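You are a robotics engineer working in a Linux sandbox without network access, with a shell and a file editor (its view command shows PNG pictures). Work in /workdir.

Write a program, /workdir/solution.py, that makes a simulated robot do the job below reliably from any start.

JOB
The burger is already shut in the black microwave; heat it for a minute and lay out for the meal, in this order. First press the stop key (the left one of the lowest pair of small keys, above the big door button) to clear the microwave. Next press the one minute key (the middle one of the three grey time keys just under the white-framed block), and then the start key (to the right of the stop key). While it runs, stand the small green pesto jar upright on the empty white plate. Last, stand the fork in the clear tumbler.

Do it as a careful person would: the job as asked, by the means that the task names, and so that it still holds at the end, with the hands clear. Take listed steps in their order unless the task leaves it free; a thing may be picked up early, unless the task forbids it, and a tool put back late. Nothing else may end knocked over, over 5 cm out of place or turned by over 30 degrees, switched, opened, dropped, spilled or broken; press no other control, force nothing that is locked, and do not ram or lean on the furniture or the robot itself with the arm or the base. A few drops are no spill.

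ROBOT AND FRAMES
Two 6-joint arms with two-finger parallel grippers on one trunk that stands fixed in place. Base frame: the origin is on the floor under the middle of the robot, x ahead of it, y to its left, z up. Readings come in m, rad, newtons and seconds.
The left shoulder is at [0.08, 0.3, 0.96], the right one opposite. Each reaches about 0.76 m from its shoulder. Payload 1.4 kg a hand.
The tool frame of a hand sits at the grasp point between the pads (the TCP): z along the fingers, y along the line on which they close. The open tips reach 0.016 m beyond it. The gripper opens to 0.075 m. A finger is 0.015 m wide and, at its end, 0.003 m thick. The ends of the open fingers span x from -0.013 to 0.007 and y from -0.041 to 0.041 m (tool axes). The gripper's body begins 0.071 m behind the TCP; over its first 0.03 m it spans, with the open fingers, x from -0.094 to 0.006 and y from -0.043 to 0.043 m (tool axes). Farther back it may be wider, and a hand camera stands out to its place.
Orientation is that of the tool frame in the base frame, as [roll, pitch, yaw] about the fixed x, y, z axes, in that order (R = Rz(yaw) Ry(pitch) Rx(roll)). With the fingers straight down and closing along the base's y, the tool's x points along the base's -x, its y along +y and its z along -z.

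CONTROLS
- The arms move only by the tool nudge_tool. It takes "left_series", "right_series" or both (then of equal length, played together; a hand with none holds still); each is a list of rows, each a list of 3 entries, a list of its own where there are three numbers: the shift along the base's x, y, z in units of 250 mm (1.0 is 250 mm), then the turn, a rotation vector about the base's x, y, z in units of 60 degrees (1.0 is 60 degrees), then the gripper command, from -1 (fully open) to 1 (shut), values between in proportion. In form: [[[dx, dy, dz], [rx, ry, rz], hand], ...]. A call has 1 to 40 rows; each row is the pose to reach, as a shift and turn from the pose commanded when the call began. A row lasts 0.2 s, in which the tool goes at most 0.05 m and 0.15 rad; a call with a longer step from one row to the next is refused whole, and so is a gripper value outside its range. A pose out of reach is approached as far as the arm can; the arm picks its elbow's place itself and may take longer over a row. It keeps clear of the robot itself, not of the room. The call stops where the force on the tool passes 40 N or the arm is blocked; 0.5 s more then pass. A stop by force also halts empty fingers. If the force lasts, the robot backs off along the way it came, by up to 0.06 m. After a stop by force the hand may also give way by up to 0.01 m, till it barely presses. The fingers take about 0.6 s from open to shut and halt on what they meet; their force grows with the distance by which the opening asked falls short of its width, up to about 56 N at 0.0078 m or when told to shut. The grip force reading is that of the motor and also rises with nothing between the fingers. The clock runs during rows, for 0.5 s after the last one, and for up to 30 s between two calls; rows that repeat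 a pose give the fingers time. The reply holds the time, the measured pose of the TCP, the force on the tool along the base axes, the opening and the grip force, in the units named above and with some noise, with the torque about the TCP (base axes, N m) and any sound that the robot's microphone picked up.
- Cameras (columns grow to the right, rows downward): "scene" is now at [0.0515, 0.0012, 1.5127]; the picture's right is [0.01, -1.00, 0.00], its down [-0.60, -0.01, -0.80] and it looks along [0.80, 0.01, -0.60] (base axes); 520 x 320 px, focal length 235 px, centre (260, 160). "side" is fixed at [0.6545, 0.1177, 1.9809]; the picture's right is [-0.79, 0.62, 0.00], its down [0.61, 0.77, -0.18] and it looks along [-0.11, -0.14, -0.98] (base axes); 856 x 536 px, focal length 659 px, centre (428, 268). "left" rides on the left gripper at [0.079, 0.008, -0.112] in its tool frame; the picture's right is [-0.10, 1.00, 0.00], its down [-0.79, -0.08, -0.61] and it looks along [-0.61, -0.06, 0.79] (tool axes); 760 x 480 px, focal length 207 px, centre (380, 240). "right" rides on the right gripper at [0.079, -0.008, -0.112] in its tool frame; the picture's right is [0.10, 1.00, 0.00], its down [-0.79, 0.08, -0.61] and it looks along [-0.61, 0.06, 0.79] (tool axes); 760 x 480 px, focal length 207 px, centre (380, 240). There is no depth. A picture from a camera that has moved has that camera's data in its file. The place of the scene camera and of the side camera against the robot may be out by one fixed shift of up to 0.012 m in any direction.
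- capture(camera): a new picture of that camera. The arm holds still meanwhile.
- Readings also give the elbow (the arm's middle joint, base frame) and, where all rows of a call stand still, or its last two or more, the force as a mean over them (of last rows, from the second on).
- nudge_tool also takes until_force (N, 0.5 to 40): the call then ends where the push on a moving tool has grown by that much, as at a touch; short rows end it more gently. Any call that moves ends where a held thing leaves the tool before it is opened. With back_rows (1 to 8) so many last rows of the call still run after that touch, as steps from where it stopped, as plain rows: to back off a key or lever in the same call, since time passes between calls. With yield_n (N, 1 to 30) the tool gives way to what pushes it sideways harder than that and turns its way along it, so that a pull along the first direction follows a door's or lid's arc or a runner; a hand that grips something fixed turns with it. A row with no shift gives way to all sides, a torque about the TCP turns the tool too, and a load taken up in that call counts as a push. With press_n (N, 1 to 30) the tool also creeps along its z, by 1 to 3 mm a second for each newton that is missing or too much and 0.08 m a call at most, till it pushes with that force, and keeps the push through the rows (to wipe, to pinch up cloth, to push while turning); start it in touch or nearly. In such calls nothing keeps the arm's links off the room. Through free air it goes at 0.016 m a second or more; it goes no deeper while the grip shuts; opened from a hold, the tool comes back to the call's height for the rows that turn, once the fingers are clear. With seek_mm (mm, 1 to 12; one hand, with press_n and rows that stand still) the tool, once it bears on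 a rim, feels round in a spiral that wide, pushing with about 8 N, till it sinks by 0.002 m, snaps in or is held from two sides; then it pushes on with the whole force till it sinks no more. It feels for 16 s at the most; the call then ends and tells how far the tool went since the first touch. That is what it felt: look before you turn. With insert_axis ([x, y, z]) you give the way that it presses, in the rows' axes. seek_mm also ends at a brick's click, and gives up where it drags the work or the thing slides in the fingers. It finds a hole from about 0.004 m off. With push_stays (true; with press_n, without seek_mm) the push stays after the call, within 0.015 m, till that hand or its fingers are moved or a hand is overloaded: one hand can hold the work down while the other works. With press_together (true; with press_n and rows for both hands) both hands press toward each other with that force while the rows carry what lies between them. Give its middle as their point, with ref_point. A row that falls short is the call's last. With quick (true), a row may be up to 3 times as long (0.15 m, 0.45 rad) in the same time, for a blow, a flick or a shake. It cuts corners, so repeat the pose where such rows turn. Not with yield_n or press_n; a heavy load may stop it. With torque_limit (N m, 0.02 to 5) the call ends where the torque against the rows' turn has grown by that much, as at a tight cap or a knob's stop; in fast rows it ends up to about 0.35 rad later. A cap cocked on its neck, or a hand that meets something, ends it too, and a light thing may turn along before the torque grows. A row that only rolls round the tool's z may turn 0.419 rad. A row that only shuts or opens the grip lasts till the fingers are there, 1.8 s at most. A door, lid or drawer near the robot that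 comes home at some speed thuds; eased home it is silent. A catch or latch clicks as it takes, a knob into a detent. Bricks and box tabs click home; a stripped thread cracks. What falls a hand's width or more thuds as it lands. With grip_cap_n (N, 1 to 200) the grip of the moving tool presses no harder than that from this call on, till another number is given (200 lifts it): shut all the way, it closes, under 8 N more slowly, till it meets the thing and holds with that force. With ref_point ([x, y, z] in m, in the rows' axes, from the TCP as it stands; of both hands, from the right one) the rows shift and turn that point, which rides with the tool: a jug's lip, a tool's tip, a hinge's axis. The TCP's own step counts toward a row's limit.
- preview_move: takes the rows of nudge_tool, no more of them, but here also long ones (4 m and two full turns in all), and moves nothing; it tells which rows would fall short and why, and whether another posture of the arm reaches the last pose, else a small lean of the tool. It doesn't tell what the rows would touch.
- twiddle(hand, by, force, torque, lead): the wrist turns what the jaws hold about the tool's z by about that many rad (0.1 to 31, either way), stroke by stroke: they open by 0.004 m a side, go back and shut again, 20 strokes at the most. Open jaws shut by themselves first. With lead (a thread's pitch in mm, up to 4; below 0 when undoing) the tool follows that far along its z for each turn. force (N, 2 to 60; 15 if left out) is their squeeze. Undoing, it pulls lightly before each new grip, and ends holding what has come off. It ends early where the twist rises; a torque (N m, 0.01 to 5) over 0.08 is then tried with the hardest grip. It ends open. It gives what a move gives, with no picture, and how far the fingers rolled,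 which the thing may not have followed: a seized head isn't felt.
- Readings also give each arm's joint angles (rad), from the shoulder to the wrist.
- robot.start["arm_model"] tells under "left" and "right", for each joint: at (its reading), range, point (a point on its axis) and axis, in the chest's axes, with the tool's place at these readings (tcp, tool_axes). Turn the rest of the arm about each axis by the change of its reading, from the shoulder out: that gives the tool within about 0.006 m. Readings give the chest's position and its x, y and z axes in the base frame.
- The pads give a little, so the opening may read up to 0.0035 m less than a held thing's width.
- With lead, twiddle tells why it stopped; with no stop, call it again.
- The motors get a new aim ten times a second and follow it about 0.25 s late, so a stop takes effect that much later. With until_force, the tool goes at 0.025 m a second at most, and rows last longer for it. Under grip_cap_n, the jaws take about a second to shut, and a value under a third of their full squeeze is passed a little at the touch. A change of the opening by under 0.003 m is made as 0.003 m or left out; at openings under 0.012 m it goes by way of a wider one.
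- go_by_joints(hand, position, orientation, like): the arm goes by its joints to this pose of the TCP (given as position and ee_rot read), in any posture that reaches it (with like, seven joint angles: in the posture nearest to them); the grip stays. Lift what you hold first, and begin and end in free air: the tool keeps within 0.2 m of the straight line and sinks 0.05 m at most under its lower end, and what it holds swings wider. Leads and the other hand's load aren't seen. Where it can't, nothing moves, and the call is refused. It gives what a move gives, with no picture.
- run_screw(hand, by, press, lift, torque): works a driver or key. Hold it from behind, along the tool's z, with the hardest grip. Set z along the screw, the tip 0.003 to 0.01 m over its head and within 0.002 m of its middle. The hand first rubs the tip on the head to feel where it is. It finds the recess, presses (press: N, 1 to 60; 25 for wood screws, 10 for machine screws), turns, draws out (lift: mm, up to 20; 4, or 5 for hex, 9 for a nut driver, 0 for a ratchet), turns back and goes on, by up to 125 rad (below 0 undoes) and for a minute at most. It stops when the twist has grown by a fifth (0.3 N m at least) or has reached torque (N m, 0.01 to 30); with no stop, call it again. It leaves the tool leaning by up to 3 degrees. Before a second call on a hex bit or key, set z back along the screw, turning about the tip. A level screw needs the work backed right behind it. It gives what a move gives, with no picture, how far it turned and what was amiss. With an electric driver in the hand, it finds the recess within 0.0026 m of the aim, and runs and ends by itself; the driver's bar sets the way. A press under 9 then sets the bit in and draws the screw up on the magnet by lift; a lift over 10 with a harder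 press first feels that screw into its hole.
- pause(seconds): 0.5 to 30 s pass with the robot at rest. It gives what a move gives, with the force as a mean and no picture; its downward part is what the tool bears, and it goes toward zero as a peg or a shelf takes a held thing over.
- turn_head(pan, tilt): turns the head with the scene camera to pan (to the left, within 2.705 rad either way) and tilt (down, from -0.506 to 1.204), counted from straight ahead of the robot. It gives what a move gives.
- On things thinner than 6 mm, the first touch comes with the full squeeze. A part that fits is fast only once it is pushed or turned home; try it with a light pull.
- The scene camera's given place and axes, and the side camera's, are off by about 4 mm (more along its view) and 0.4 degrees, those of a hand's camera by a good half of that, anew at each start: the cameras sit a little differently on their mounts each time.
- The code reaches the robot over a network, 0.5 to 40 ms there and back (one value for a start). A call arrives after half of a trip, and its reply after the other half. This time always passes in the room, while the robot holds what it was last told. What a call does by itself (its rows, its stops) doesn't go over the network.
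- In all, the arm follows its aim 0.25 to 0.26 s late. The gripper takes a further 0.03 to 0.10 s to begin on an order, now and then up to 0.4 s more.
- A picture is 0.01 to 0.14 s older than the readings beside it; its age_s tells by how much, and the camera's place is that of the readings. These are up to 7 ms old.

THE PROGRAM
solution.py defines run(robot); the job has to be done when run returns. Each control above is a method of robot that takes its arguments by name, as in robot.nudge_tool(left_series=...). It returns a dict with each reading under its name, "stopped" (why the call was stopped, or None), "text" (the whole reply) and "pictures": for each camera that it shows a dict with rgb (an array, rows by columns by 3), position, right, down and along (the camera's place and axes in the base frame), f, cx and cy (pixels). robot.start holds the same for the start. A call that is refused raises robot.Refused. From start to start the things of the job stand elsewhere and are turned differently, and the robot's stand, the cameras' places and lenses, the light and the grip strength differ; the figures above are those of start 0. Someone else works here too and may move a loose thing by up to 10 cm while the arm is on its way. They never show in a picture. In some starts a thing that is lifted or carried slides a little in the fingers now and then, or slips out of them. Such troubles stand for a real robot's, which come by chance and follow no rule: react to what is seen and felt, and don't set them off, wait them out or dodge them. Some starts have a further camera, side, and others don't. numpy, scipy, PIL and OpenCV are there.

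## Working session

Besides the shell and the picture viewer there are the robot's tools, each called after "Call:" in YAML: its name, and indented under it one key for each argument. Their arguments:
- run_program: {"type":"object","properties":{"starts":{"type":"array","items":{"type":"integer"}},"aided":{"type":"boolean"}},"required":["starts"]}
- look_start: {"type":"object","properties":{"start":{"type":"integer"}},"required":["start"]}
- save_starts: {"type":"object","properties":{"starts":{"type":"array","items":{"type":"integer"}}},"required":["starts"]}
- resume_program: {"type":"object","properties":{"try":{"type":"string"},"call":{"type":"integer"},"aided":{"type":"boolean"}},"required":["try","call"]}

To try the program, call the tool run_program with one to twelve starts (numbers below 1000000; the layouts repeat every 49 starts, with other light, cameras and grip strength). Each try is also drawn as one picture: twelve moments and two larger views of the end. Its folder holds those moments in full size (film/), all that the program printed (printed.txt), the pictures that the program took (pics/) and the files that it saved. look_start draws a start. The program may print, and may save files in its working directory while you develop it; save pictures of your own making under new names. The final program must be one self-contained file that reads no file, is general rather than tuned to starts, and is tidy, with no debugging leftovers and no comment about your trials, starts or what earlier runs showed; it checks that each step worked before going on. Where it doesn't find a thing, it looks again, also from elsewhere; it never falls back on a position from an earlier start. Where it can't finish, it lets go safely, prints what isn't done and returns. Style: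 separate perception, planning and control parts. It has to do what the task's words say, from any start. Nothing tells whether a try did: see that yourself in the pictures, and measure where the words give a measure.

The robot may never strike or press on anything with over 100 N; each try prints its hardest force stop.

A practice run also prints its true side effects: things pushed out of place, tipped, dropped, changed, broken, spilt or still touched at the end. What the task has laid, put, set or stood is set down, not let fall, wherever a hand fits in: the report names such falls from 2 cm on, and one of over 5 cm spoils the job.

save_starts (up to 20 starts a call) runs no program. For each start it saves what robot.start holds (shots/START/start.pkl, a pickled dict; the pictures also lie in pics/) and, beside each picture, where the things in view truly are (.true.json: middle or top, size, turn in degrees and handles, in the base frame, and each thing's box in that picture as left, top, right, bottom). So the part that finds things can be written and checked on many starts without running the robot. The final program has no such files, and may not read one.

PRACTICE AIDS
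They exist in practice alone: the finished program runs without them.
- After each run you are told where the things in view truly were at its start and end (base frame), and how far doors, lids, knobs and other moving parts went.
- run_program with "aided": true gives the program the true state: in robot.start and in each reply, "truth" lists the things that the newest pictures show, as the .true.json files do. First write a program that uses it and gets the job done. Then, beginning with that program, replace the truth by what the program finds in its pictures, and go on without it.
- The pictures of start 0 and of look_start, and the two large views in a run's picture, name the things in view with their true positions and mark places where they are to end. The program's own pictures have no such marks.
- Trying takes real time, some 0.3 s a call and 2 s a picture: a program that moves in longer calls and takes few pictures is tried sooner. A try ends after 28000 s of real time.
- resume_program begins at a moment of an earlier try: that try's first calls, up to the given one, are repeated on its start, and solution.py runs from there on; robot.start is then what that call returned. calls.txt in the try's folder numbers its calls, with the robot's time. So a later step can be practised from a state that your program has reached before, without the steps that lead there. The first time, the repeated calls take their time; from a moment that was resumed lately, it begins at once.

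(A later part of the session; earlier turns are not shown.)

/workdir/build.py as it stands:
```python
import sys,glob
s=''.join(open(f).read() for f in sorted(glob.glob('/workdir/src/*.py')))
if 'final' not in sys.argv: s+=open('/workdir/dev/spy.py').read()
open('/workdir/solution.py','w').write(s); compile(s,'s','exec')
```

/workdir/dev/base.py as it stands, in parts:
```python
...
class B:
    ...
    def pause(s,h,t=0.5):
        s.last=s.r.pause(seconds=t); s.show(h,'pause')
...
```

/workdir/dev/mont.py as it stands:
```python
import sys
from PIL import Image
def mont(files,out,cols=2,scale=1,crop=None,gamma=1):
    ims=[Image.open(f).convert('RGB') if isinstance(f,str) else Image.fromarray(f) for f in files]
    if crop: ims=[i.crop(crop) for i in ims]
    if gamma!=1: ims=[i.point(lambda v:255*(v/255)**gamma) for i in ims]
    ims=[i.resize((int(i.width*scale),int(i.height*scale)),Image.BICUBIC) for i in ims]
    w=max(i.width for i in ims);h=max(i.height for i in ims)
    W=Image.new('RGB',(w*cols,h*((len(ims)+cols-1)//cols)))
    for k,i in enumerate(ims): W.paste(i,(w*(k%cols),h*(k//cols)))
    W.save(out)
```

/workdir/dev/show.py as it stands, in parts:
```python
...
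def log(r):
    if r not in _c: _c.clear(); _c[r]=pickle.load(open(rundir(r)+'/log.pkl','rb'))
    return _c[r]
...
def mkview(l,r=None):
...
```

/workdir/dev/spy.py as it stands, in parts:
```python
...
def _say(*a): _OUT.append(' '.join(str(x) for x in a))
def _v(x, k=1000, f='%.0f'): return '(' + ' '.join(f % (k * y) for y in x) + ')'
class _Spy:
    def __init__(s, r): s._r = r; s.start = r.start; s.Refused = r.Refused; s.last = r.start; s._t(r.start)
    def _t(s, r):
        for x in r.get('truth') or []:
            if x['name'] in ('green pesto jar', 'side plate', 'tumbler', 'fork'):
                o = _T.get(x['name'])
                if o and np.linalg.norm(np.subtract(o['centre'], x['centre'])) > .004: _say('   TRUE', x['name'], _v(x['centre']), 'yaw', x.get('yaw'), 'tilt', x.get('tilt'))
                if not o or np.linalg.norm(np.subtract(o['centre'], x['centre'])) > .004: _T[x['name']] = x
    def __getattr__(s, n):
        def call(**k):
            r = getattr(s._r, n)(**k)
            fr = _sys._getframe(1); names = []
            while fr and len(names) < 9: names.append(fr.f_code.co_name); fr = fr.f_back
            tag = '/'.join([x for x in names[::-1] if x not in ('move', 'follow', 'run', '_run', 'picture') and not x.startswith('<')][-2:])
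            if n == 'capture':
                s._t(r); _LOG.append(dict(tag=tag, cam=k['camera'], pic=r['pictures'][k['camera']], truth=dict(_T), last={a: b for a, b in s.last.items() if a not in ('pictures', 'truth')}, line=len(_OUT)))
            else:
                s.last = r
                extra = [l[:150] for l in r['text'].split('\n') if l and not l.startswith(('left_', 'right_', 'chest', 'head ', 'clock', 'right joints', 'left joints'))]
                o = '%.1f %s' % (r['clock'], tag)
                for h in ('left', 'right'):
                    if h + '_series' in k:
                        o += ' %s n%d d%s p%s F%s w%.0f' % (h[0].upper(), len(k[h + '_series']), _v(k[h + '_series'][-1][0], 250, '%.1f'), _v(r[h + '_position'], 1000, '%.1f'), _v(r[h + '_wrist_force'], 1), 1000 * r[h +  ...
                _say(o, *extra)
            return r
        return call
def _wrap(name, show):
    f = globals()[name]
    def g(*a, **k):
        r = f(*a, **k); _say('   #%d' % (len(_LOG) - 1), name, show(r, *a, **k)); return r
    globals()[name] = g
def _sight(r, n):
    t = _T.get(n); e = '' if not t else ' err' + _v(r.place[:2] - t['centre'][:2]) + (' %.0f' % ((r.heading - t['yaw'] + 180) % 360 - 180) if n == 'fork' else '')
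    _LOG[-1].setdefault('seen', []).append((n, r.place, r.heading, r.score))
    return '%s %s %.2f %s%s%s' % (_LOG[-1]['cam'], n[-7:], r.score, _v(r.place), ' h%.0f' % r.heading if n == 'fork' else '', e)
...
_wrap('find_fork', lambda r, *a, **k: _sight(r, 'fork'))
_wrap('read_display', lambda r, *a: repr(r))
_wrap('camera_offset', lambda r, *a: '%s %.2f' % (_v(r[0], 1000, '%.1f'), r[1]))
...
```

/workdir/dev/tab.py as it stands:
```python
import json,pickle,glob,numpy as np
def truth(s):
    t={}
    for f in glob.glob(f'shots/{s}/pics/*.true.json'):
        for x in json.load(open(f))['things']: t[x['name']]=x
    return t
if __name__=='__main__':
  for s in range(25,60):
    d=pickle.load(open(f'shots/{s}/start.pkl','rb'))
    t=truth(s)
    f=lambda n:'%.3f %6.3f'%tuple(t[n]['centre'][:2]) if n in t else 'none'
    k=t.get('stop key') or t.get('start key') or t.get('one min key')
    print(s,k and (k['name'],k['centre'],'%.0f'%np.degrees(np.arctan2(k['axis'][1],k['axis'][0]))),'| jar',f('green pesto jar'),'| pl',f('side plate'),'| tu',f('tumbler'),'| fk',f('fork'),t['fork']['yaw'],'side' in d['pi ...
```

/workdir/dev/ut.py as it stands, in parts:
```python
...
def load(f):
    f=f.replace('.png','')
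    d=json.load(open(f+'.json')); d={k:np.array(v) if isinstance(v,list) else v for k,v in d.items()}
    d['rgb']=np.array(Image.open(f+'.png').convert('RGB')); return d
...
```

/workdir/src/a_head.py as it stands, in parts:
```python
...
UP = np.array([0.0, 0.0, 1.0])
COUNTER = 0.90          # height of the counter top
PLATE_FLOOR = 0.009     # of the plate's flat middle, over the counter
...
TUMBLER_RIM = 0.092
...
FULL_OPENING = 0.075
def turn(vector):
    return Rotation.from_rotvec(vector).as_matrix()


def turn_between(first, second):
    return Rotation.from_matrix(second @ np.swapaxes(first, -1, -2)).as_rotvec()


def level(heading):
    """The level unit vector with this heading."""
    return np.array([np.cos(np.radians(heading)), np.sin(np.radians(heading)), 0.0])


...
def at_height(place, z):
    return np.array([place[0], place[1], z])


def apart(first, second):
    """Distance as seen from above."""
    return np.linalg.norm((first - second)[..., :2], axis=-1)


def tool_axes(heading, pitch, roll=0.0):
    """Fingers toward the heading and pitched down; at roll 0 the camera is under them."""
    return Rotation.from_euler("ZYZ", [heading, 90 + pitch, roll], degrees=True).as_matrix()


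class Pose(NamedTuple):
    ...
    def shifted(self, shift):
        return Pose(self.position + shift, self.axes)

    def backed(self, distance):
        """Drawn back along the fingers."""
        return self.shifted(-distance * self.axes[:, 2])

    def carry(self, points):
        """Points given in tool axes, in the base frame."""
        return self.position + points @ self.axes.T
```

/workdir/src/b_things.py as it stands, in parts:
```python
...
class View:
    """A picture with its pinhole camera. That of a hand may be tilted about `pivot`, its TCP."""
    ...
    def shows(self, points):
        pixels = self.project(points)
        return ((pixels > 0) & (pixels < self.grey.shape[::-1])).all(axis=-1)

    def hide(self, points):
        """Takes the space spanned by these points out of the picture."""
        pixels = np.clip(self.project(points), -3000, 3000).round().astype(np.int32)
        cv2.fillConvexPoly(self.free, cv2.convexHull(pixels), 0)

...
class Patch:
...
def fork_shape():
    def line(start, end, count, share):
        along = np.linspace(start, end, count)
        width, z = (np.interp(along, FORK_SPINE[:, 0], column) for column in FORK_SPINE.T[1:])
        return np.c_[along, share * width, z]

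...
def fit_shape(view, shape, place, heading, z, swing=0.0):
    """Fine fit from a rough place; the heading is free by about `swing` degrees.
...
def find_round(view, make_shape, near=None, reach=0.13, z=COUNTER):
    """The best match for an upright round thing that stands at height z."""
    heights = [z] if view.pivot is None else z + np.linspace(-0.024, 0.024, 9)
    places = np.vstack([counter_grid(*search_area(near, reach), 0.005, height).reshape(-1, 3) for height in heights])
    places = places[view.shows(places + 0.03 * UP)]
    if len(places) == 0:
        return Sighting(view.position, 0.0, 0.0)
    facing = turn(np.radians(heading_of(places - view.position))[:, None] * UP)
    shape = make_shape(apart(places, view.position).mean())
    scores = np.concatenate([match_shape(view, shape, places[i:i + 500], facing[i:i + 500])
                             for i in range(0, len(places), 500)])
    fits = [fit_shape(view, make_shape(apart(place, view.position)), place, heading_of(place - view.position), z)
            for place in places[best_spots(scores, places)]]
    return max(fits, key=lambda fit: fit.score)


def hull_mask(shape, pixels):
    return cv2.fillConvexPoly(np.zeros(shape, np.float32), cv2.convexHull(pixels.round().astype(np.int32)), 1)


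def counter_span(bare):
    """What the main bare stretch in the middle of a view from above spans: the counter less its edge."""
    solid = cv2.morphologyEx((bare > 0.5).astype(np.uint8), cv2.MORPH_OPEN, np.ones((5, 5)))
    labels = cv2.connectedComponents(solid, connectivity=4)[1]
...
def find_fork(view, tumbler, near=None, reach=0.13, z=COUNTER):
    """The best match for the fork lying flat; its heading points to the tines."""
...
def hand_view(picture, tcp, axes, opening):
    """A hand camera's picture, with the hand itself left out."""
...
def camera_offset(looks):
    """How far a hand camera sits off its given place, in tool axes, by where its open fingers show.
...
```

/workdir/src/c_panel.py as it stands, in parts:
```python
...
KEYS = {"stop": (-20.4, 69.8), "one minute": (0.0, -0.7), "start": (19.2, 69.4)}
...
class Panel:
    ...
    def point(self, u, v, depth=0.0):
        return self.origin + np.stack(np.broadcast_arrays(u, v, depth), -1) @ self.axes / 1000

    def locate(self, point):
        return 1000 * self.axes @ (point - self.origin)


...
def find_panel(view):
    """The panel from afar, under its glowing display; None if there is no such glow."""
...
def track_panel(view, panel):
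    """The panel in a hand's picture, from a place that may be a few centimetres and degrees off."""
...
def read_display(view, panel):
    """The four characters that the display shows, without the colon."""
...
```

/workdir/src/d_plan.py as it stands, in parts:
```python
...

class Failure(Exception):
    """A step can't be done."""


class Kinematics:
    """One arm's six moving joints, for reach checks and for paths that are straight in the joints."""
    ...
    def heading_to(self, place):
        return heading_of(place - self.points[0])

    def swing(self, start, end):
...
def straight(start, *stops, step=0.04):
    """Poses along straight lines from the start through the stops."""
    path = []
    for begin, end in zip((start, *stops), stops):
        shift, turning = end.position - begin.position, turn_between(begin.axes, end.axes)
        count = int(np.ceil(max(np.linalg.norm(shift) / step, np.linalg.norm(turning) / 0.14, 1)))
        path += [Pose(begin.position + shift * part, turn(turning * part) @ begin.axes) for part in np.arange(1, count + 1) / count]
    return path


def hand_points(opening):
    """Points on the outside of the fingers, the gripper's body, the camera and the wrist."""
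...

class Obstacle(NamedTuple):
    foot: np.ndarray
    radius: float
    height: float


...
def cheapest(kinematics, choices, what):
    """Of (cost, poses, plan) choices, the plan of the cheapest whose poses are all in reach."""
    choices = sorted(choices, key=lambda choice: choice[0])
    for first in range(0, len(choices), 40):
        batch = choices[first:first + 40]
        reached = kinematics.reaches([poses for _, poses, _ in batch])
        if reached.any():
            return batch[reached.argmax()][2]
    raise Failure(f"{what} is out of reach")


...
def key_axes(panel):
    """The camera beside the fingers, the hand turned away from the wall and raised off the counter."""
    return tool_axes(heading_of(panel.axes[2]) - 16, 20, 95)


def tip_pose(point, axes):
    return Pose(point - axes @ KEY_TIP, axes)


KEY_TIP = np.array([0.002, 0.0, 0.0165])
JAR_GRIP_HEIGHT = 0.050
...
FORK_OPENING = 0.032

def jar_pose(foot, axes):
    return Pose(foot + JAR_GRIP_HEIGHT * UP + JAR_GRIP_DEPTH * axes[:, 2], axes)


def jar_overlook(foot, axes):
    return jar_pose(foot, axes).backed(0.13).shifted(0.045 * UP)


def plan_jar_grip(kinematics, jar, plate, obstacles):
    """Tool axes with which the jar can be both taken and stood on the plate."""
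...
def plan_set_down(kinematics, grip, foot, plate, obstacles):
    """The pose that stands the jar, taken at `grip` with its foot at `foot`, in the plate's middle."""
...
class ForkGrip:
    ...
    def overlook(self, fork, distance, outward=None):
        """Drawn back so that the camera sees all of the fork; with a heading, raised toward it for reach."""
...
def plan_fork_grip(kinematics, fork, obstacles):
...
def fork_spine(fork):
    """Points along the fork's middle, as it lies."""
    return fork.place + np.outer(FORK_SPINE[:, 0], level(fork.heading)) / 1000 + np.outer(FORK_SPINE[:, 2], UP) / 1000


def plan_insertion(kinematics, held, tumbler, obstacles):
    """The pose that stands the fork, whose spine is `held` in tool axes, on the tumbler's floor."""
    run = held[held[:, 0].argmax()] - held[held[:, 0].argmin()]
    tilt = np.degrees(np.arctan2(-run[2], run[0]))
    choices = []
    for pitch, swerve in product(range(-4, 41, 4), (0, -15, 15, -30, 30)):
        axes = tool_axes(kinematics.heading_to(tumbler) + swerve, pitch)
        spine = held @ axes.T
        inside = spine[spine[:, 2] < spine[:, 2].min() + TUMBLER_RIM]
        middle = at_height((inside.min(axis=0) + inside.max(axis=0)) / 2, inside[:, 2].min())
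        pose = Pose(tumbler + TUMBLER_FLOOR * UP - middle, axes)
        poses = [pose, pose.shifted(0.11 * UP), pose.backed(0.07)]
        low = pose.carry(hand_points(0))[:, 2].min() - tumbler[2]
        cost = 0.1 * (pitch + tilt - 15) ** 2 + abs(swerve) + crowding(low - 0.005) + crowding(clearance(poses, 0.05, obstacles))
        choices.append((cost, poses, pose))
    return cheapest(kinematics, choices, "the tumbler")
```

```bash
cd /workdir && ls runs runs/007_start0 runs/007_start0/film && tail -20 runs/007_start0/calls.txt && python - <<'E'
import pickle
L=pickle.load(open('runs/007_start0/log.pkl','rb'))
print(L[52]['last']['text'][:900])
print(L[52]['truth'])
E
cd dev && python show.py 2 0.7 7:0 49 50 54 56
```

```text
runs:
004_start0
005_start0
006_start1
006_start18
006_start33
006_start4
007_start0

runs/007_start0:
calls.txt
film
film.png
log.pkl
log.txt
pics
printed.txt
solution.py

runs/007_start0/film:
00_0s.png
01_6s.png
02_7s.png
03_25s.png
04_36s.png
05_53s.png
06_62s.png
07_74s.png
08_75s.png
09_94s.png
10_101s.png
11_108s.png
109 87.2 s capture
110 89.6 s nudge_tool
111 90.8 s nudge_tool
112 90.8 s capture
113 91.9 s nudge_tool
114 91.9 s capture
115 94.1 s nudge_tool
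116 94.1 s capture
117 96.5 s nudge_tool
118 96.5 s capture
119 96.7 s capture
120 97.8 s nudge_tool
121 98.9 s nudge_tool
122 101.0 s nudge_tool
123 101.0 s capture
124 102.5 s nudge_tool
125 104.2 s nudge_tool
126 104.2 s capture
127 107.8 s nudge_tool
128 107.8 s capture
clock: 90.8
left_position: [0.5004, 0.1852, 0.9242]
left_ee_rot: [-3.126, 0.36, -2.393]
left_wrist_force: [-0.2, 0.2, -0.2]
left_mean force: [-0.66, -0.02, -0.24]
left_wrist_torque: [0.03, -0.02, 0.01]
left_gripper_width: 0.0
left_grasp_force: 41.3
left_joint angles: [0.284, 0.635, 0.0, 1.194, 1.108, 1.869, 1.0]
left_elbow: [0.23, 0.2501, 1.1721]
right_position: [0.2987, -0.3308, 1.2016]
right_ee_rot: [-3.128, 1.485, -3.129]
right_wrist_force: [-0.3, 0.6, 0.7]
right_mean force: [-0.26, -0.21, -0.06]
right_wrist_torque: [0.0, 0.01, 0.01]
right_gripper_width: 0.0747
right_grasp_force: 0.0
right_joint angles: [-0.375, -0.941, 0.0, 2.11, 0.494, 1.201, -0.035]
right_elbow: [-0.12, -0.229, 1.1161]
left joints allow a turn about the tool's z of: [3.142, -1.047]
chest position: [-0.0002, -0.0, 0.9599]
chest axes: [[1.0, 0.0, 0.0], [0.0, 1.0, 0.0], [0.0, 0.0, 1.0]]
head pan, tilt: [0.002, 0.799]
{'green pesto jar': {'name': 'green pesto jar', 'centre': [0.547, -0.003, 0.949], 'size': [0.06, 0.06, 0.086], 'yaw': 63.0, 'tilt': 0, 'foot_top_z': [0.906, 0.992]}, 'side plate': {'name': 'side plate', 'centre': [0.533, 0.007, 0.91], 'size': [0.2, 0.197, 0.02], 'yaw': 175.0, 'tilt': 0, 'foot_top_z': [0.9, 0.92]}, 'fork': {'name': 'fork', 'centre': [0.523, 0.346, 0.911], 'size': [0.195, 0.025, 0.022], 'yaw': 0.0, 'tilt': 0, 'foot_top_z': [0.9, 0.922], 'handles': [[0.496, 0.346, 0.907]]}, 'tumbler': {'name': 'tumbler', 'centre': [0.563, 0.149, 0.946], 'size': [0.08, 0.078, 0.092], 'yaw': -114.0, 'tilt': 0, 'foot_top_z':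 [0.9, 0.992]}}
```

View /workdir/m1.png

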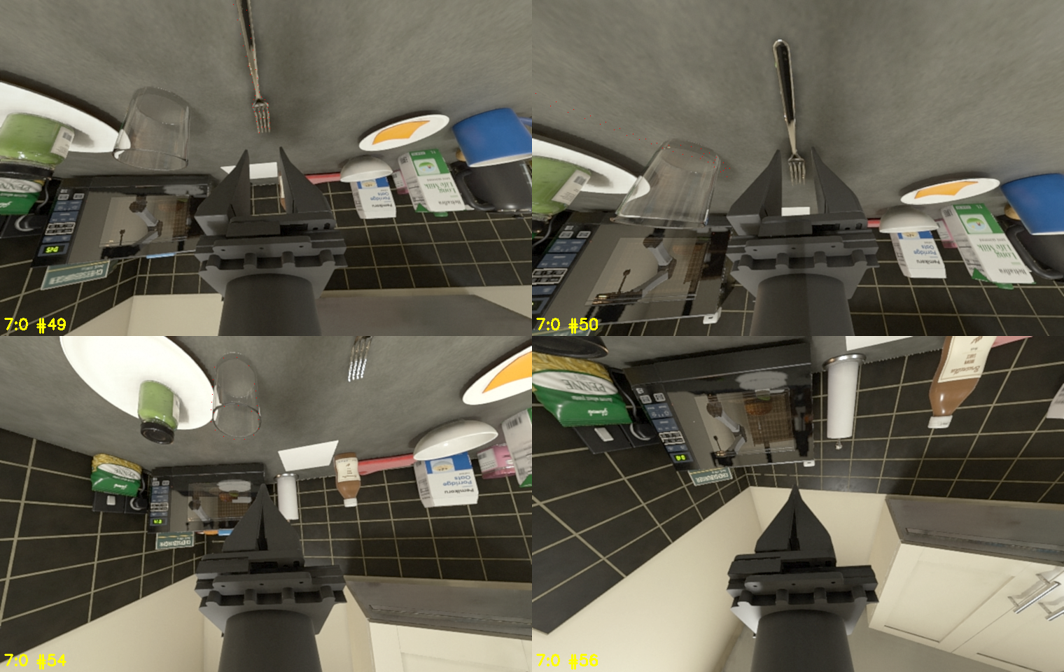

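View /workdir/start0/pics/000_side.png

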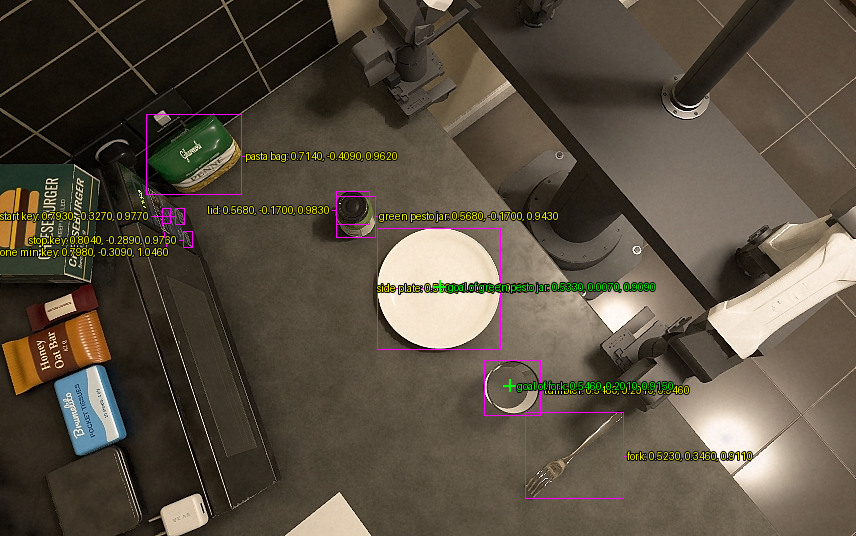

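```bash
cd /workdir/dev && cat t_plan.py && export OMP_NUM_THREADS=1 && python - <<'E'
from show import *
L=log('7:0')
f=L[49]['seen'][0]
for i in (49,50):
    v=mkview(L[i],'7:0')
    for d in ([0,0,0],[.01,.01,0],[-.02,-.01,0],[0,.02,0]):
        s=fit_shape(v,fork_shape(),f[1]+d,f[2],f[1][2],3.0); print(i,d,s.place.round(4),round(s.heading,1),round(s.score,2))
E
python t_plan.py 2>&1 | cut -c1-150
```

```text
import sys,pickle,time; sys.path[:0]=['/workdir','/workdir/dev']
from solution import *
import solution as S
from tab import truth
for s in range(49):
    d=pickle.load(open(f'shots/{s}/start.pkl','rb')); T=truth(s); L,R=Kinematics(d,'left'),Kinematics(d,'right')
    P={k:at_height(T[n]['centre'],.9) for k,n in dict(jar='green pesto jar',plate='side plate',tumbler='tumbler',fork='fork').items()}
    ob=lambda *n:[Obstacle(P[k],*SIZES[k]) for k in n]
    t=time.time(); o=f'{s} '
    try:
        a=plan_jar_grip(R,P['jar'],P['plate'],ob('plate','tumbler')); o+='jar p%.0f sw%.0f '%(-np.degrees(np.arcsin(a[2,2])),heading_of(a[:,2])-R.heading_to(P['jar']))
        p=plan_set_down(R,jar_pose(P['jar'],a),P['jar'],P['plate'],ob('tumbler')); o+='off%.0f '%(1000*apart(p.backed(.008).position,P['plate']))
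        P['jar']=P['plate']; f=Sighting(P['fork'],T['fork']['yaw'],1); g=plan_fork_grip(L,f,ob('tumbler','jar','plate')); p=g.pose(f)
        o+='%s t%d l%d cl%.0f '%('T' if g.tines_down else 'H',g.tilt,g.lean,1000*clearance([p,g.overlook(f,.05)],FORK_OPENING,ob('tumbler','jar')))
        q=plan_insertion(L,(fork_spine(f)-p.position)@p.axes,P['tumbler'],ob('jar','plate')); o+='low%.0f p%.0f sw%.0f'%(1000*q.carry(hand_points(0))[:,2].min()-900,-np.degrees(np.arcsin(q.axes[2,2])),heading_of(q.axes[:,2])-L.heading_to(P['tumbler']))
    except Failure as e: o+=str(e)
    print(o.replace(' sw0','').replace(' sw-0','').replace('off0 ',''))
print(time.time()-t, R.solve([PARK['right']]),R.limits)
49 [0, 0, 0] [0.5222 0.3457 0.8848] 0.8 0.8
49 [0.01, 0.01, 0] [0.5222 0.3457 0.8846] 0.8 0.8
49 [-0.02, -0.01, 0] [0.5222 0.3456 0.8844] 0.8 0.8
49 [0, 0.02, 0] [0.5223 0.3454 0.8849] 0.8 0.8
50 [0, 0, 0] [0.5354 0.3398 0.8693] -2.9 0.67
50 [0.01, 0.01, 0] [0.5328 0.341  0.8753] -2.7 0.68
50 [-0.02, -0.01, 0] [0.5358 0.3395 0.8671] -2.8 0.67
50 [0, 0.02, 0] [0.5331 0.3408 0.8742] -2.8 0.67
Traceback (most recent call last):
  File "/workdir/dev/t_plan.py", line 6, in <module>
    d=pickle.load(open(f'shots/{s}/start.pkl','rb')); T=truth(s); L,R=Kinematics(d,'left'),Kinematics(d,'right')
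                  ~~~~^^^^^^^^^^^^^^^^^^^^^^^^^^^^^
FileNotFoundError: [Errno 2] No such file or directory: 'shots/0/start.pkl'
```

```bash
cd /workdir && export OMP_NUM_THREADS=1 && python dev/t_plan.py 2>&1 | cut -c1-150 | awk '{printf "%s | ", $0; if (NR%2==0) print ""}'; cat dev/tab.py; python - <<'E'
import sys; sys.path[:0]=['/workdir/dev']
from tab import truth
for s in range(49):
    T=truth(s); f=lambda n:'%d,%d'%tuple(100*x for x in T[n]['centre'][:2])
    print(s,'J',f('green pesto jar'),'P',f('side plate'),'T',f('tumbler'),'F',f('fork'),int(T['fork']['yaw']),end=' | ' if s%3!=2 else '\n')
E
```

```text
0 jar p35 H t10 l0 cl62 low43 p12 | 1 jar p35 T t30 l0 cl49 low20 p-4 | 
2 jar p35 H t20 l0 cl27 low30 p8 | 3 jar p35 T t0 l0 cl101 low61 p8 | 
4 jar p35 T t0 l0 cl110 low61 p8 | 5 jar p35 H t5 l0 cl35 low52 p16 | 
6 jar p35 T t0 l0 cl36 low61 p8 | 7 jar p35 H t0 l0 cl31 low62 p20 | 
8 jar p35 T t0 l0 cl51 low61 p8 | 9 jar p35 T t0 l0 cl48 low61 p8 | 
10 jar p35 T t0 l0 cl74 low61 p8 | 11 jar p35 H t0 l0 cl39 low62 p20 | 
12 jar p35 T t-5 l0 cl30 low76 p16 | 13 jar p35 T t0 l0 cl89 low61 p8 | 
14 jar p35 H t0 l0 cl48 low62 p20 | 15 jar p35 T t15 l15 cl27 low34 p-4 | 
16 jar p35 T t0 l0 cl52 low61 p8 | 17 jar p35 H t0 l0 cl57 low62 p20 | 
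18 jar p35 T t0 l-15 cl24 low61 p8 | 19 jar p35 H t0 l0 cl43 low62 p20 | 
20 jar p35 H t-5 l0 cl30 low72 p24 | 21 jar p35 H t5 l0 cl31 low52 p16 | 
22 jar p35 T t5 l-5 cl26 low52 p4 | 23 jar p35 T t5 l0 cl29 low52 p4 | 
24 jar p35 T t0 l0 cl77 low61 p8 | 25 jar p35 T t0 l0 cl90 low61 p8 | 
26 jar p30 T t0 l0 cl97 low61 p8 | 27 jar p35 T t5 l0 cl39 low52 p4 | 
28 jar p35 T t5 l0 cl58 low52 p4 | 29 jar p35 T t25 l0 cl27 low30 p-0 | 
30 jar p35 T t0 l0 cl159 low61 p8 | 31 jar p35 T t0 l0 cl37 low61 p8 | 
32 jar p35 T t-5 l0 cl121 low76 p16 | 33 jar p35 T t0 l0 cl95 low61 p8 | 
34 jar p35 H t10 l0 cl27 low43 p12 | 35 jar p35 T t0 l-10 cl27 low61 p8 | 
36 jar p35 T t20 l0 cl28 low30 p-4 | 37 jar p35 T t5 l0 cl30 low52 p4 | 
38 jar p35 T t15 l0 cl28 low34 p-4 | 39 jar p35 H t0 l0 cl61 low62 p20 | 
40 jar p35 T t10 l0 cl55 low44 p-0 | 41 jar p35 T t15 l-5 cl23 low34 p-4 | 
42 jar p35 T t0 l0 cl64 low61 p8 | 43 jar p35 H t0 l0 cl115 low62 p20 | 
44 jar p35 T t20 l10 cl28 low30 p-4 | 45 jar p35 T t0 l0 cl30 low61 p8 | 
46 jar p35 T t5 l0 cl37 low52 p4 | 47 jar p35 H t10 l5 cl25 low43 p12 | 
48 jar p30 off30 T t0 l0 cl92 low61 p8 | 0.3649907112121582 (array([[-0.36597895, -0.9403634 ,  2.11695242,  0.487509  ,  1.20613947, | 
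        -0.03338616]]), array([ True])) [[-2.58309  3.01942] |  [-1.53589  2.05949] | 
 [ 0.03491  3.05433] |  [-1.53589  1.53589] | 
 [ 0.03491  3.10669] |  [-2.05949  2.05949]] | 
import json,pickle,glob,numpy as np
def truth(s):
    t={}
    for f in glob.glob(f'shots/{s}/pics/*.true.json'):
        for x in json.load(open(f))['things']: t[x['name']]=x
    return t
if __name__=='__main__':
  for s in range(25,60):
    d=pickle.load(open(f'shots/{s}/start.pkl','rb'))
    t=truth(s)
    f=lambda n:'%.3f %6.3f'%tuple(t[n]['centre'][:2]) if n in t else 'none'
    k=t.get('stop key') or t.get('start key') or t.get('one min key')
    print(s,k and (k['name'],k['centre'],'%.0f'%np.degrees(np.arctan2(k['axis'][1],k['axis'][0]))),'| jar',f('green pesto jar'),'| pl',f('side plate'),'| tu',f('tumbler'),'| fk',f('fork'),t['fork']['yaw'],'side' in d['pictures'], d['pictures']['scene']['f'],d['pictures']['scene']['position'],d['pictures']['left']['f'])
0 J 56,-17 P 53,0 T 54,20 F 52,34 0 | 1 J 50,-18 P 49,0 T 49,31 F 57,19 -165 | 2 J 46,-17 P 58,1 T 59,21 F 44,19 -19
3 J 41,-23 P 46,-2 T 60,20 F 44,29 -132 | 4 J 50,-16 P 48,2 T 53,31 F 34,25 102 | 5 J 53,-20 P 58,1 T 59,24 F 46,36 -30
6 J 43,-31 P 49,-9 T 53,21 F 41,19 116 | 7 J 56,-26 P 52,-10 T 51,11 F 41,22 109 | 8 J 51,-20 P 58,1 T 60,20 F 48,28 82
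9 J 53,-27 P 45,1 T 60,26 F 47,29 -74 | 10 J 45,-21 P 50,0 T 59,33 F 39,28 -114 | 11 J 49,-17 P 52,6 T 61,25 F 45,30 33
12 J 58,-24 P 54,3 T 60,23 F 50,30 81 | 13 J 51,-33 P 49,-2 T 53,25 F 35,27 -114 | 14 J 52,-25 P 53,-4 T 58,26 F 44,20 -117
15 J 45,-12 P 58,4 T 59,21 F 54,29 -172 | 16 J 36,-26 P 54,-4 T 53,20 F 39,19 -80 | 17 J 38,-24 P 41,-8 T 51,22 F 40,14 -71
18 J 59,-29 P 45,-5 T 59,11 F 46,19 112 | 19 J 53,-27 P 59,-11 T 55,20 F 46,32 86 | 20 J 38,-12 P 51,4 T 44,29 F 34,21 -105
21 J 46,-22 P 45,0 T 54,21 F 47,33 -12 | 22 J 47,-27 P 53,-8 T 59,11 F 43,11 137 | 23 J 51,-20 P 45,3 T 58,32 F 46,22 175
24 J 41,-20 P 51,-1 T 59,16 F 40,22 104 | 25 J 53,-30 P 46,-6 T 55,23 F 38,21 101 | 26 J 57,-24 P 60,-8 T 52,11 F 36,27 83
27 J 50,-23 P 48,-1 T 59,22 F 49,28 -108 | 28 J 59,-20 P 46,0 T 54,16 F 46,35 152 | 29 J 49,-36 P 54,-17 T 53,11 F 45,24 158
30 J 36,-18 P 55,-7 T 53,29 F 32,7 90 | 31 J 59,-15 P 56,4 T 60,21 F 44,35 118 | 32 J 50,-28 P 44,-10 T 52,9 F 33,17 -82
33 J 55,-35 P 51,-12 T 55,18 F 36,21 104 | 34 J 40,-19 P 47,2 T 59,21 F 48,32 -31 | 35 J 38,-31 P 39,-15 T 54,11 F 45,14 76
36 J 59,-26 P 47,2 T 59,22 F 42,25 152 | 37 J 59,-20 P 48,2 T 60,28 F 48,28 111 | 38 J 52,-28 P 47,0 T 59,21 F 43,29 134
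39 J 55,-18 P 46,2 T 59,30 F 44,36 48 | 40 J 58,-15 P 56,3 T 48,20 F 51,33 156 | 41 J 41,-22 P 52,0 T 55,30 F 51,19 -173
42 J 55,-17 P 47,-1 T 49,19 F 35,21 53 | 43 J 56,-27 P 54,2 T 60,20 F 45,34 51 | 44 J 51,-18 P 46,4 T 59,21 F 55,31 169
45 J 47,-19 P 57,1 T 58,22 F 48,28 -76 | 46 J 52,-25 P 51,2 T 59,23 F 45,33 -175 | 47 J 58,-22 P 48,1 T 53,20 F 51,31 -15
48 J 52,-1 P 60,14 T 59,30 F 38,24 114 | 
```

```bash
cd /workdir && cp -r src src_ctx2 && python - <<'E'
import re
p='src/d_plan.py'; s=open(p).read()
s=s.replace('''class Failure(Exception):
    """A step can't be done."""
''','''class Setback(Exception):
    """Something didn't go as planned; the step may start over."""
''')
s=s.replace('raise Failure(f"{what} is out of reach")','raise Setback(f"{what} is out of reach")')
s=s.replace('''class Obstacle(NamedTuple):''','''def overhead(kinematics, start, end, points):
    """A path that lifts these points of the hand over all loose things, swings across and comes down."""
    raised = [pose.shifted(max(0.0, CLEAR_HEIGHT - pose.carry(points)[:, 2].min()) * UP)
              for pose in [start] + kinematics.swing(start, end)]
    return straight(start, *raised, end, step=0.046)


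class Obstacle(NamedTuple):''')
s=s.replace('''        count = int(np.ceil(max(np.linalg.norm(shift) / step, np.linalg.norm(turning) / 0.14, 1)))
        path += [Pose(begin.position + shift * part, turn(turning * part) @ begin.axes) for part in np.arange(1, count + 1) / count]
    return path
''','''        count = int(np.ceil(max(np.linalg.norm(shift) / step, np.linalg.norm(turning) / 0.145) - 1e-6))
        path += [Pose(begin.position + shift * part, turn(turning * part) @ begin.axes) for part in np.linspace(0, 1, count + 1)[1:]]
    return path or [stops[-1]]
''')
s=s.replace('''def jar_pose(foot, axes):''','''def plan_overview(kinematics, place):
    """A pose from which the hand's camera shows the counter round this place."""
    choices, outward = [], kinematics.heading_to(place)
    for pitch, distance in product(range(45, 91, 5), (0.34, 0.38)):
        axes = tool_axes(outward, pitch)
        camera = place - distance * tool_axes(outward, pitch - 10)[:, 2]
        pose = Pose(camera - axes @ CAMERA, axes)
        choices.append((abs(pitch - 75) + 100 * (0.38 - distance), [pose], pose))
    return cheapest(kinematics, choices, "a view of the counter")


def jar_pose(foot, axes):''')
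s=s.replace('''KEY_TIP = np''','''CLEAR_HEIGHT = COUNTER + 0.13
CAMERA = np.array([0.079, 0.0, -0.112])
KEY_TIP = np''')
s=s.replace('''def plan_insertion(''','''def tumbler_overlook(kinematics, tumbler):
    """Beside the tumbler, so that a held fork doesn't hide it."""
    heading = kinematics.heading_to(tumbler)
    return Pose(tumbler + 0.215 * UP - 0.07 * level(heading) + 0.07 * level(heading + 90), tool_axes(heading, 45))


def plan_insertion(''')
open(p,'w').write(s)
E
cat > src/e_control.py <<'E'
# ======================================================================================
# Control: the robot
# ======================================================================================

class Machine:
    """The robot with its newest readings."""

    def __init__(self, robot):
        self.robot, self.readings = robot, robot.start
        self.left, self.right = Arm(self, "left"), Arm(self, "right")
        self.head = None

    @property
    def clock(self):
        return self.readings["clock"]

    def move(self, paths):
        """Plays a path for each of the given arms."""
        length = max(map(len, paths.values()))
        paths = {arm: path + path[-1:] * (length - len(path)) for arm, path in paths.items()}
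        for first in range(0, length, 40):
            series = {f"{arm.side}_series": arm.rows(path[first:first + 40]) for arm, path in paths.items()}
            self.readings = self.robot.nudge_tool(**series)
            for arm, path in paths.items():
                arm.aim = arm.pose if self.readings["stopped"] else path[first:first + 40][-1]
            if self.readings["stopped"]:
                raise Setback(f"a move was stopped: {self.readings['stopped']}")

    def wait_until(self, clock):
        while self.clock < clock:
            self.readings = self.robot.pause(seconds=float(np.clip(clock - self.clock, 0.5, 30)))

    def heard(self, sound):
        return any(line.startswith("heard") and sound in line for line in self.readings["text"].splitlines())

    def picture(self, camera):
        return self.robot.capture(camera=camera)["pictures"][camera]

    def look(self, head=(0.0, 0.8)):
        """The head camera's picture with the head at this pan and tilt, less the arms."""
        if head != self.head:
            self.readings, self.head = self.robot.turn_head(pan=head[0], tilt=head[1]), head
        view = View(self.picture("scene"))
        for arm in (self.left, self.right):
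            for part in arm.parts():
                view.hide(part)
        return view


class Arm:
    def __init__(self, machine, side):
        self.machine, self.side = machine, side
        self.kinematics = Kinematics(machine.robot.start, side)
        self.aim = self.pose                    # the commanded pose
        self.opening = FULL_OPENING             # the commanded one
        self.load = np.empty((0, 3))            # points of what it holds, in tool axes
        self.camera_offset = np.zeros(3)

    def reading(self, name):
        return self.machine.readings[f"{self.side}_{name}"]

    @property
    def pose(self):
        return Pose(np.array(self.reading("position")), Rotation.from_euler("xyz", self.reading("ee_rot")).as_matrix())

    @property
    def width(self):
        return self.reading("gripper_width")

    def parts(self):
        """Sets of points that span the gripper, the camera with its stalk, and the forearm."""
        points = self.pose.carry(hand_points(self.width))
        corners = 0.045 * np.vstack([np.eye(3), -np.eye(3)])
        return points[:36], points[36:48], np.vstack([points[48:], self.reading("elbow") + corners])

    def rows(self, path):
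        grip = 1 - 2 * self.opening / FULL_OPENING
        return [[((pose.position - self.aim.position) / 0.25).tolist(),
                 (turn_between(self.aim.axes, pose.axes) / np.radians(60)).tolist(), grip] for pose in path]

    def follow(self, path):
        self.machine.move({self: path})

    def go(self, *stops, step=0.04):
        self.follow(straight(self.aim, *stops, step=step))

    def route(self, pose):
        return overhead(self.kinematics, self.aim, pose, np.vstack([hand_points(self.opening), self.load]))

    def travel(self, pose):
        self.follow(self.route(pose))

    def shift(self, shift, step=0.04):
        self.go(self.aim.shifted(shift), step=step)

    def steer(self, pose, step=0.02):
        """Goes to the pose, allowing for the lag with which the soft joints now rest."""
        self.go(pose.shifted(self.aim.position - self.pose.position), step=step)

    def settle(self, pose, within=0.003):
        for _ in range(2):
            if np.linalg.norm(pose.position - self.pose.position) > within:
                self.steer(pose)

    def lower(self, floor):
        """Sinks in short steps till the hand rests on something near the height `floor`; tells whether it does."""
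        for _ in range(12):
            before = self.pose.position[2]
            self.shift(-np.clip(before - floor - 0.008, 0.006, 0.02) * UP, step=0.006)
            height = self.pose.position[2]
            if height < floor + 0.018 and before - height < 0.002:
                return True
            if height < floor - 0.03:
                break
        return False

    def set_fingers(self, opening):
        self.opening, self.load = opening, np.empty((0, 3))
        self.follow([self.aim] * 2)

    def finger_look(self, picture):
        return (picture, *self.pose, self.width)

    def look(self):
        picture, pose = dict(self.machine.picture(self.side)), self.pose
        picture["position"] = picture["position"] + pose.axes @ self.camera_offset
        return hand_view(picture, *pose, self.width)


# ======================================================================================
# Control: the job
# ======================================================================================

PARK = {"left": Pose(np.array([0.16, 0.58, 1.15]), tool_axes(70, 40)),
        "right": Pose(np.array([0.30, -0.33, 1.20]), tool_axes(0, 5))}
HEAD_POSES = [(0.0, 0.8), (-0.35, 0.6), (0.35, 0.85)]
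ENOUGH = {"jar": 0.42, "plate": 0.45, "tumbler": 0.27, "fork": 0.4}     # least scores that count as seen
SHAPES = {"jar": jar_shape, "plate": plate_shape, "tumbler": tumbler_shape}
SIZES = {"jar": (0.03, 0.1), "plate": (0.1, 0.02), "tumbler": (0.04, TUMBLER_RIM)}


class Job:
    def __init__(self, robot):
        self.machine = Machine(robot)
        self.left, self.right = self.machine.left, self.machine.right
        self.known = {}         # where each thing was last seen
        self.started = None     # when the microwave began to run

    # ---- looking

    def spot(self, view, name, near=None, reach=0.13, z=COUNTER):
        if name == "fork":
            sighting = find_fork(view, self.known["tumbler"].place, near, reach, z)
        else:
            sighting = find_round(view, SHAPES[name], near, reach, z)
        return sighting if sighting.score >= ENOUGH[name] else None

    def survey(self, name):
        for head in HEAD_POSES:
            sighting = self.spot(self.machine.look(head), name)
            if sighting:
                self.known[name] = sighting
                return sighting
        raise Setback(f"the {name} is not to be seen")

    def glance(self, name):
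        """Brings the thing's place up to date, if the head camera sees it past the arms."""
        sighting = self.spot(self.machine.look(), name, self.known[name].place)
        self.known[name] = sighting or self.known[name]
        return sighting

    def obstacles(self, *names):
        return [Obstacle(at_height(self.known[name].place, COUNTER), *SIZES[name]) for name in names]

    # ---- getting ready

    def park(self, *arms):
        self.machine.move({arm: arm.route(PARK[arm.side]) for arm in arms})

    def get_ready(self):
        arms, start = (self.left, self.right), self.machine.robot.start
        looks = {arm: [arm.finger_look(start["pictures"][arm.side])] for arm in arms}
        self.park(*arms)
        for arm in arms:
            arm.camera_offset = camera_offset(looks[arm] + [arm.finger_look(self.machine.picture(arm.side))])[0]
        for name in ("plate", "jar", "tumbler"):
            self.survey(name)

    # ---- the microwave

    def see_panel(self):
        """Brings the panel's place up to date and tells what its display shows."""
        view = self.right.look()
        panel = track_panel(view, self.panel)
        if panel.score < 0.4:
            raise Setback("the microwave's keys are not to be seen")
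        self.panel = panel
        return read_display(view, panel)

    def face_panel(self):
        for head in HEAD_POSES:
            self.panel = find_panel(self.machine.look(head))
            if self.panel and self.panel.score > 0.35:
                break
        else:
            raise Setback("the microwave's panel is not to be seen")
        arm = self.right
        arm.opening = 0.0
        heading = arm.kinematics.heading_to(self.panel.origin)
        arm.travel(tip_pose(self.panel.origin - 0.14 * level(heading) + 0.05 * UP, tool_axes(heading - 20, 20, 95)))
        self.see_panel()
        self.key_axes = key_axes(self.panel)

    def press(self, key):
        """Creeps up to the key under the hand camera's eye and backs off at its click."""
        arm, target = self.right, np.array(KEYS[key])
        arm.go(*(tip_pose(self.panel.point(*target, depth), self.key_axes) for depth in (-52, -36)))
        pushed = 0.0
        for _ in range(30):
            self.see_panel()
            tip = self.panel.locate(arm.pose.carry(KEY_TIP))
            miss, gap = target - (0, 1.2) - tip[:2], -tip[2]
            if gap < 5 and (np.abs(miss) > (7, 5)).any() or pushed > 9:
                break
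            ahead = max(1.3, 0.5 * (gap - 0.5))
            pushed += ahead * (gap < 1.5)
            sideways = miss * (0.9 if gap > 8 else 0.5 if gap > 2.5 else 0)
            arm.shift(np.r_[sideways, ahead] @ self.panel.axes / 1000, step=0.01)
            if self.machine.heard("click"):
                break
        clicked = self.machine.heard("click")
        arm.shift(-0.04 * self.panel.axes[2] + 0.016 * UP)
        return clicked

    def start_microwave(self):
        self.face_panel()
        for key in KEYS:
            if not any(self.press(key) for _ in range(3)):
                raise Setback(f"the {key} key did not click")
            self.started = self.machine.clock
            self.see_panel()
        self.right.go(tip_pose(self.panel.point(0, -10, -60), self.key_axes))

    # ---- the jar

    def take_jar(self, arm):
        """Closes in on the jar look by look and grips it; gives the place of its foot."""
        jar, plate = self.known["jar"].place, self.known["plate"].place
        arm.opening = FULL_OPENING
        for _ in range(3):
            axes = plan_jar_grip(arm.kinematics, jar, plate, self.obstacles("plate", "tumbler"))
            arm.travel(jar_overlook(jar, axes))
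            for distance in (0.095, 0.055, 0.0):
                seen = self.spot(arm.look(), "jar", jar, 0.13 if distance > 0.09 else 0.025)
                if not seen or apart(seen.place, jar) > 0.04:
                    break
                jar = seen.place
                arm.steer(jar_pose(jar, axes).backed(distance))
            else:
                arm.settle(jar_pose(jar, axes))
                arm.set_fingers(0.0)
                if not 0.052 < arm.width < 0.066:
                    raise Setback("the fingers did not close on the jar")
                return jar
            if distance < 0.09:
                arm.go(jar_overlook(jar, axes))
            jar = seen.place if seen else jar
        raise Setback("the jar is not where it was")

    def stand_jar(self):
        arm = self.right
        foot = self.take_jar(arm)
        grip = arm.pose
        arm.shift(0.05 * UP + 0.008 * level(arm.kinematics.heading_to(foot)), step=0.015)
        arm.settle(grip.shifted(0.038 * UP), 0.006)
        arm.look()
        self.glance("plate")
        pose = plan_set_down(arm.kinematics, grip, foot, self.known["plate"].place, self.obstacles("tumbler"))
        arm.steer(pose.shifted(0.029 * UP), step=0.025)
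        self.glance("plate")
        self.spot(arm.look(), "plate", self.known["plate"].place)
        arm.lower(pose.position[2])
        arm.set_fingers(FULL_OPENING)
        arm.go(pose.backed(0.08), pose.backed(0.12).shifted(0.06 * UP))
        view = arm.look()
        self.spot(view, "jar", self.known["plate"].place, z=COUNTER + PLATE_FLOOR)
        self.spot(view, "plate", self.known["plate"].place)
        self.park(arm)
        self.known["jar"] = self.spot(self.machine.look(), "jar", self.known["plate"].place, z=COUNTER + PLATE_FLOOR)

    # ---- the fork

    def take_fork(self, arm):
        """Closes in on the fork look by look and grips it."""
        fork = self.survey("fork")
        arm.opening = FORK_OPENING
        for _ in range(3):
            arm.travel(plan_overview(arm.kinematics, fork.place))
            fork = self.spot(arm.look(), "fork", fork.place)
            if not fork:
                raise Setback("the fork is not where it was")
            grip = plan_fork_grip(arm.kinematics, fork, self.obstacles("tumbler", "jar", "plate"))
            arm.travel(grip.overlook(fork, 0.12, arm.kinematics.heading_to(fork.place)))
            for distance in (0.06, 0.02, None):
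                seen = track_fork(arm.look(), fork)
                if seen.score < 0.5:
                    break
                fork = seen
                if distance:
                    arm.steer(grip.overlook(fork, distance) if distance > 0.03 else grip.pose(fork).shifted(distance * UP))
            else:
                pose = grip.pose(fork)
                arm.steer(Pose(at_height(pose.position, arm.pose.position[2] - 0.005), pose.axes))
                arm.lower(pose.position[2])
                track_fork(arm.look(), fork)
                arm.set_fingers(0.0)
                if not 0.002 < arm.width < 0.014:
                    raise Setback("the fingers did not close on the fork")
                arm.load = (fork_spine(fork) - pose.position) @ pose.axes
                arm.go(pose.shifted(0.07 * UP), step=0.015)
                return
        raise Setback("the fork is not where it was")

    def stand_fork(self):
        arm = self.left
        self.survey("tumbler")
        self.take_fork(arm)
        arm.look()
        tumbler = self.known["tumbler"].place
        arm.travel(tumbler_overlook(arm.kinematics, tumbler))
        tumbler = self.spot(arm.look(), "tumbler", tumbler).place
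        pose = plan_insertion(arm.kinematics, arm.load, tumbler, self.obstacles("jar", "plate"))
        arm.go(pose.shifted(0.115 * UP), step=0.03)
        arm.settle(pose.shifted(0.1 * UP))
        self.glance("tumbler")
        arm.look()
        arm.steer(pose.shifted(0.055 * UP))
        self.spot(arm.look(), "tumbler", tumbler)
        arm.steer(pose.shifted(0.02 * UP))
        self.spot(arm.look(), "tumbler", tumbler)
        arm.lower(pose.position[2])
        arm.set_fingers(0.05)
        arm.look()
        arm.go(pose.backed(0.09), pose.backed(0.12).shifted(0.08 * UP))
        arm.travel(plan_overview(arm.kinematics, tumbler))
        self.spot(arm.look(), "tumbler", tumbler)
        self.park(arm)
        self.machine.look()


def run(robot):
    job = Job(robot)
    job.get_ready()
    job.start_microwave()
    job.stand_jar()
    job.stand_fork()
E
python - <<'E'
p='/workdir/src/b_things.py'; s=open(p).read()
s=s.replace('''    return max(fits, key=lambda fit: fit.score)


# ======================================================================================
# Perception: the robot's own hand''','''    return max(fits, key=lambda fit: fit.score)


def track_fork(view, fork):
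    """The fork near where it was last seen."""
    return fit_shape(view, fork_shape(), fork.place, fork.heading, fork.place[2], 3.0)


# ======================================================================================
# Perception: the robot's own hand''')
open(p,'w').write(s)
p='/workdir/dev/spy.py'; s=open(p).read()
s=s.replace("l[:150]","l[:330]").replace("""                s.last = r
""","""                s.last = r
""").replace("                _say(o, *extra)\n","                _say(o, *extra); s._t(r)\n")
s=s.replace("_wrap('read_display', lambda r, *a: repr(r))","_wrap('track_fork', lambda r, *a, **k: _sight(r, 'fork'))\n_rd = read_display\ndef read_display(*a):\n    r = _rd(*a); _OUT[-1] += ' ' + repr(r); return r")
s=s.replace("if o and np.linalg.norm(np.subtract(o['centre'], x['centre'])) > .004: _say('   TRUE', x['name'], _v(x['centre']), 'yaw', x.get('yaw'), 'tilt', x.get('tilt'))","if o and np.linalg.norm(np.subtract(o['centre'], x['centre'])) > .004: _say('   TRUE', x['name'], _v(x['centre']), 'yaw', x.get('yaw'), 'tilt', x.get('tilt'), x.get('foot_top_z'))")
s=s.replace("'left joints'))]","'left joints', 'left_mean'))]")
open(p,'w').write(s)
E
cd /workdir && python build.py
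```

```text
(no output)
```

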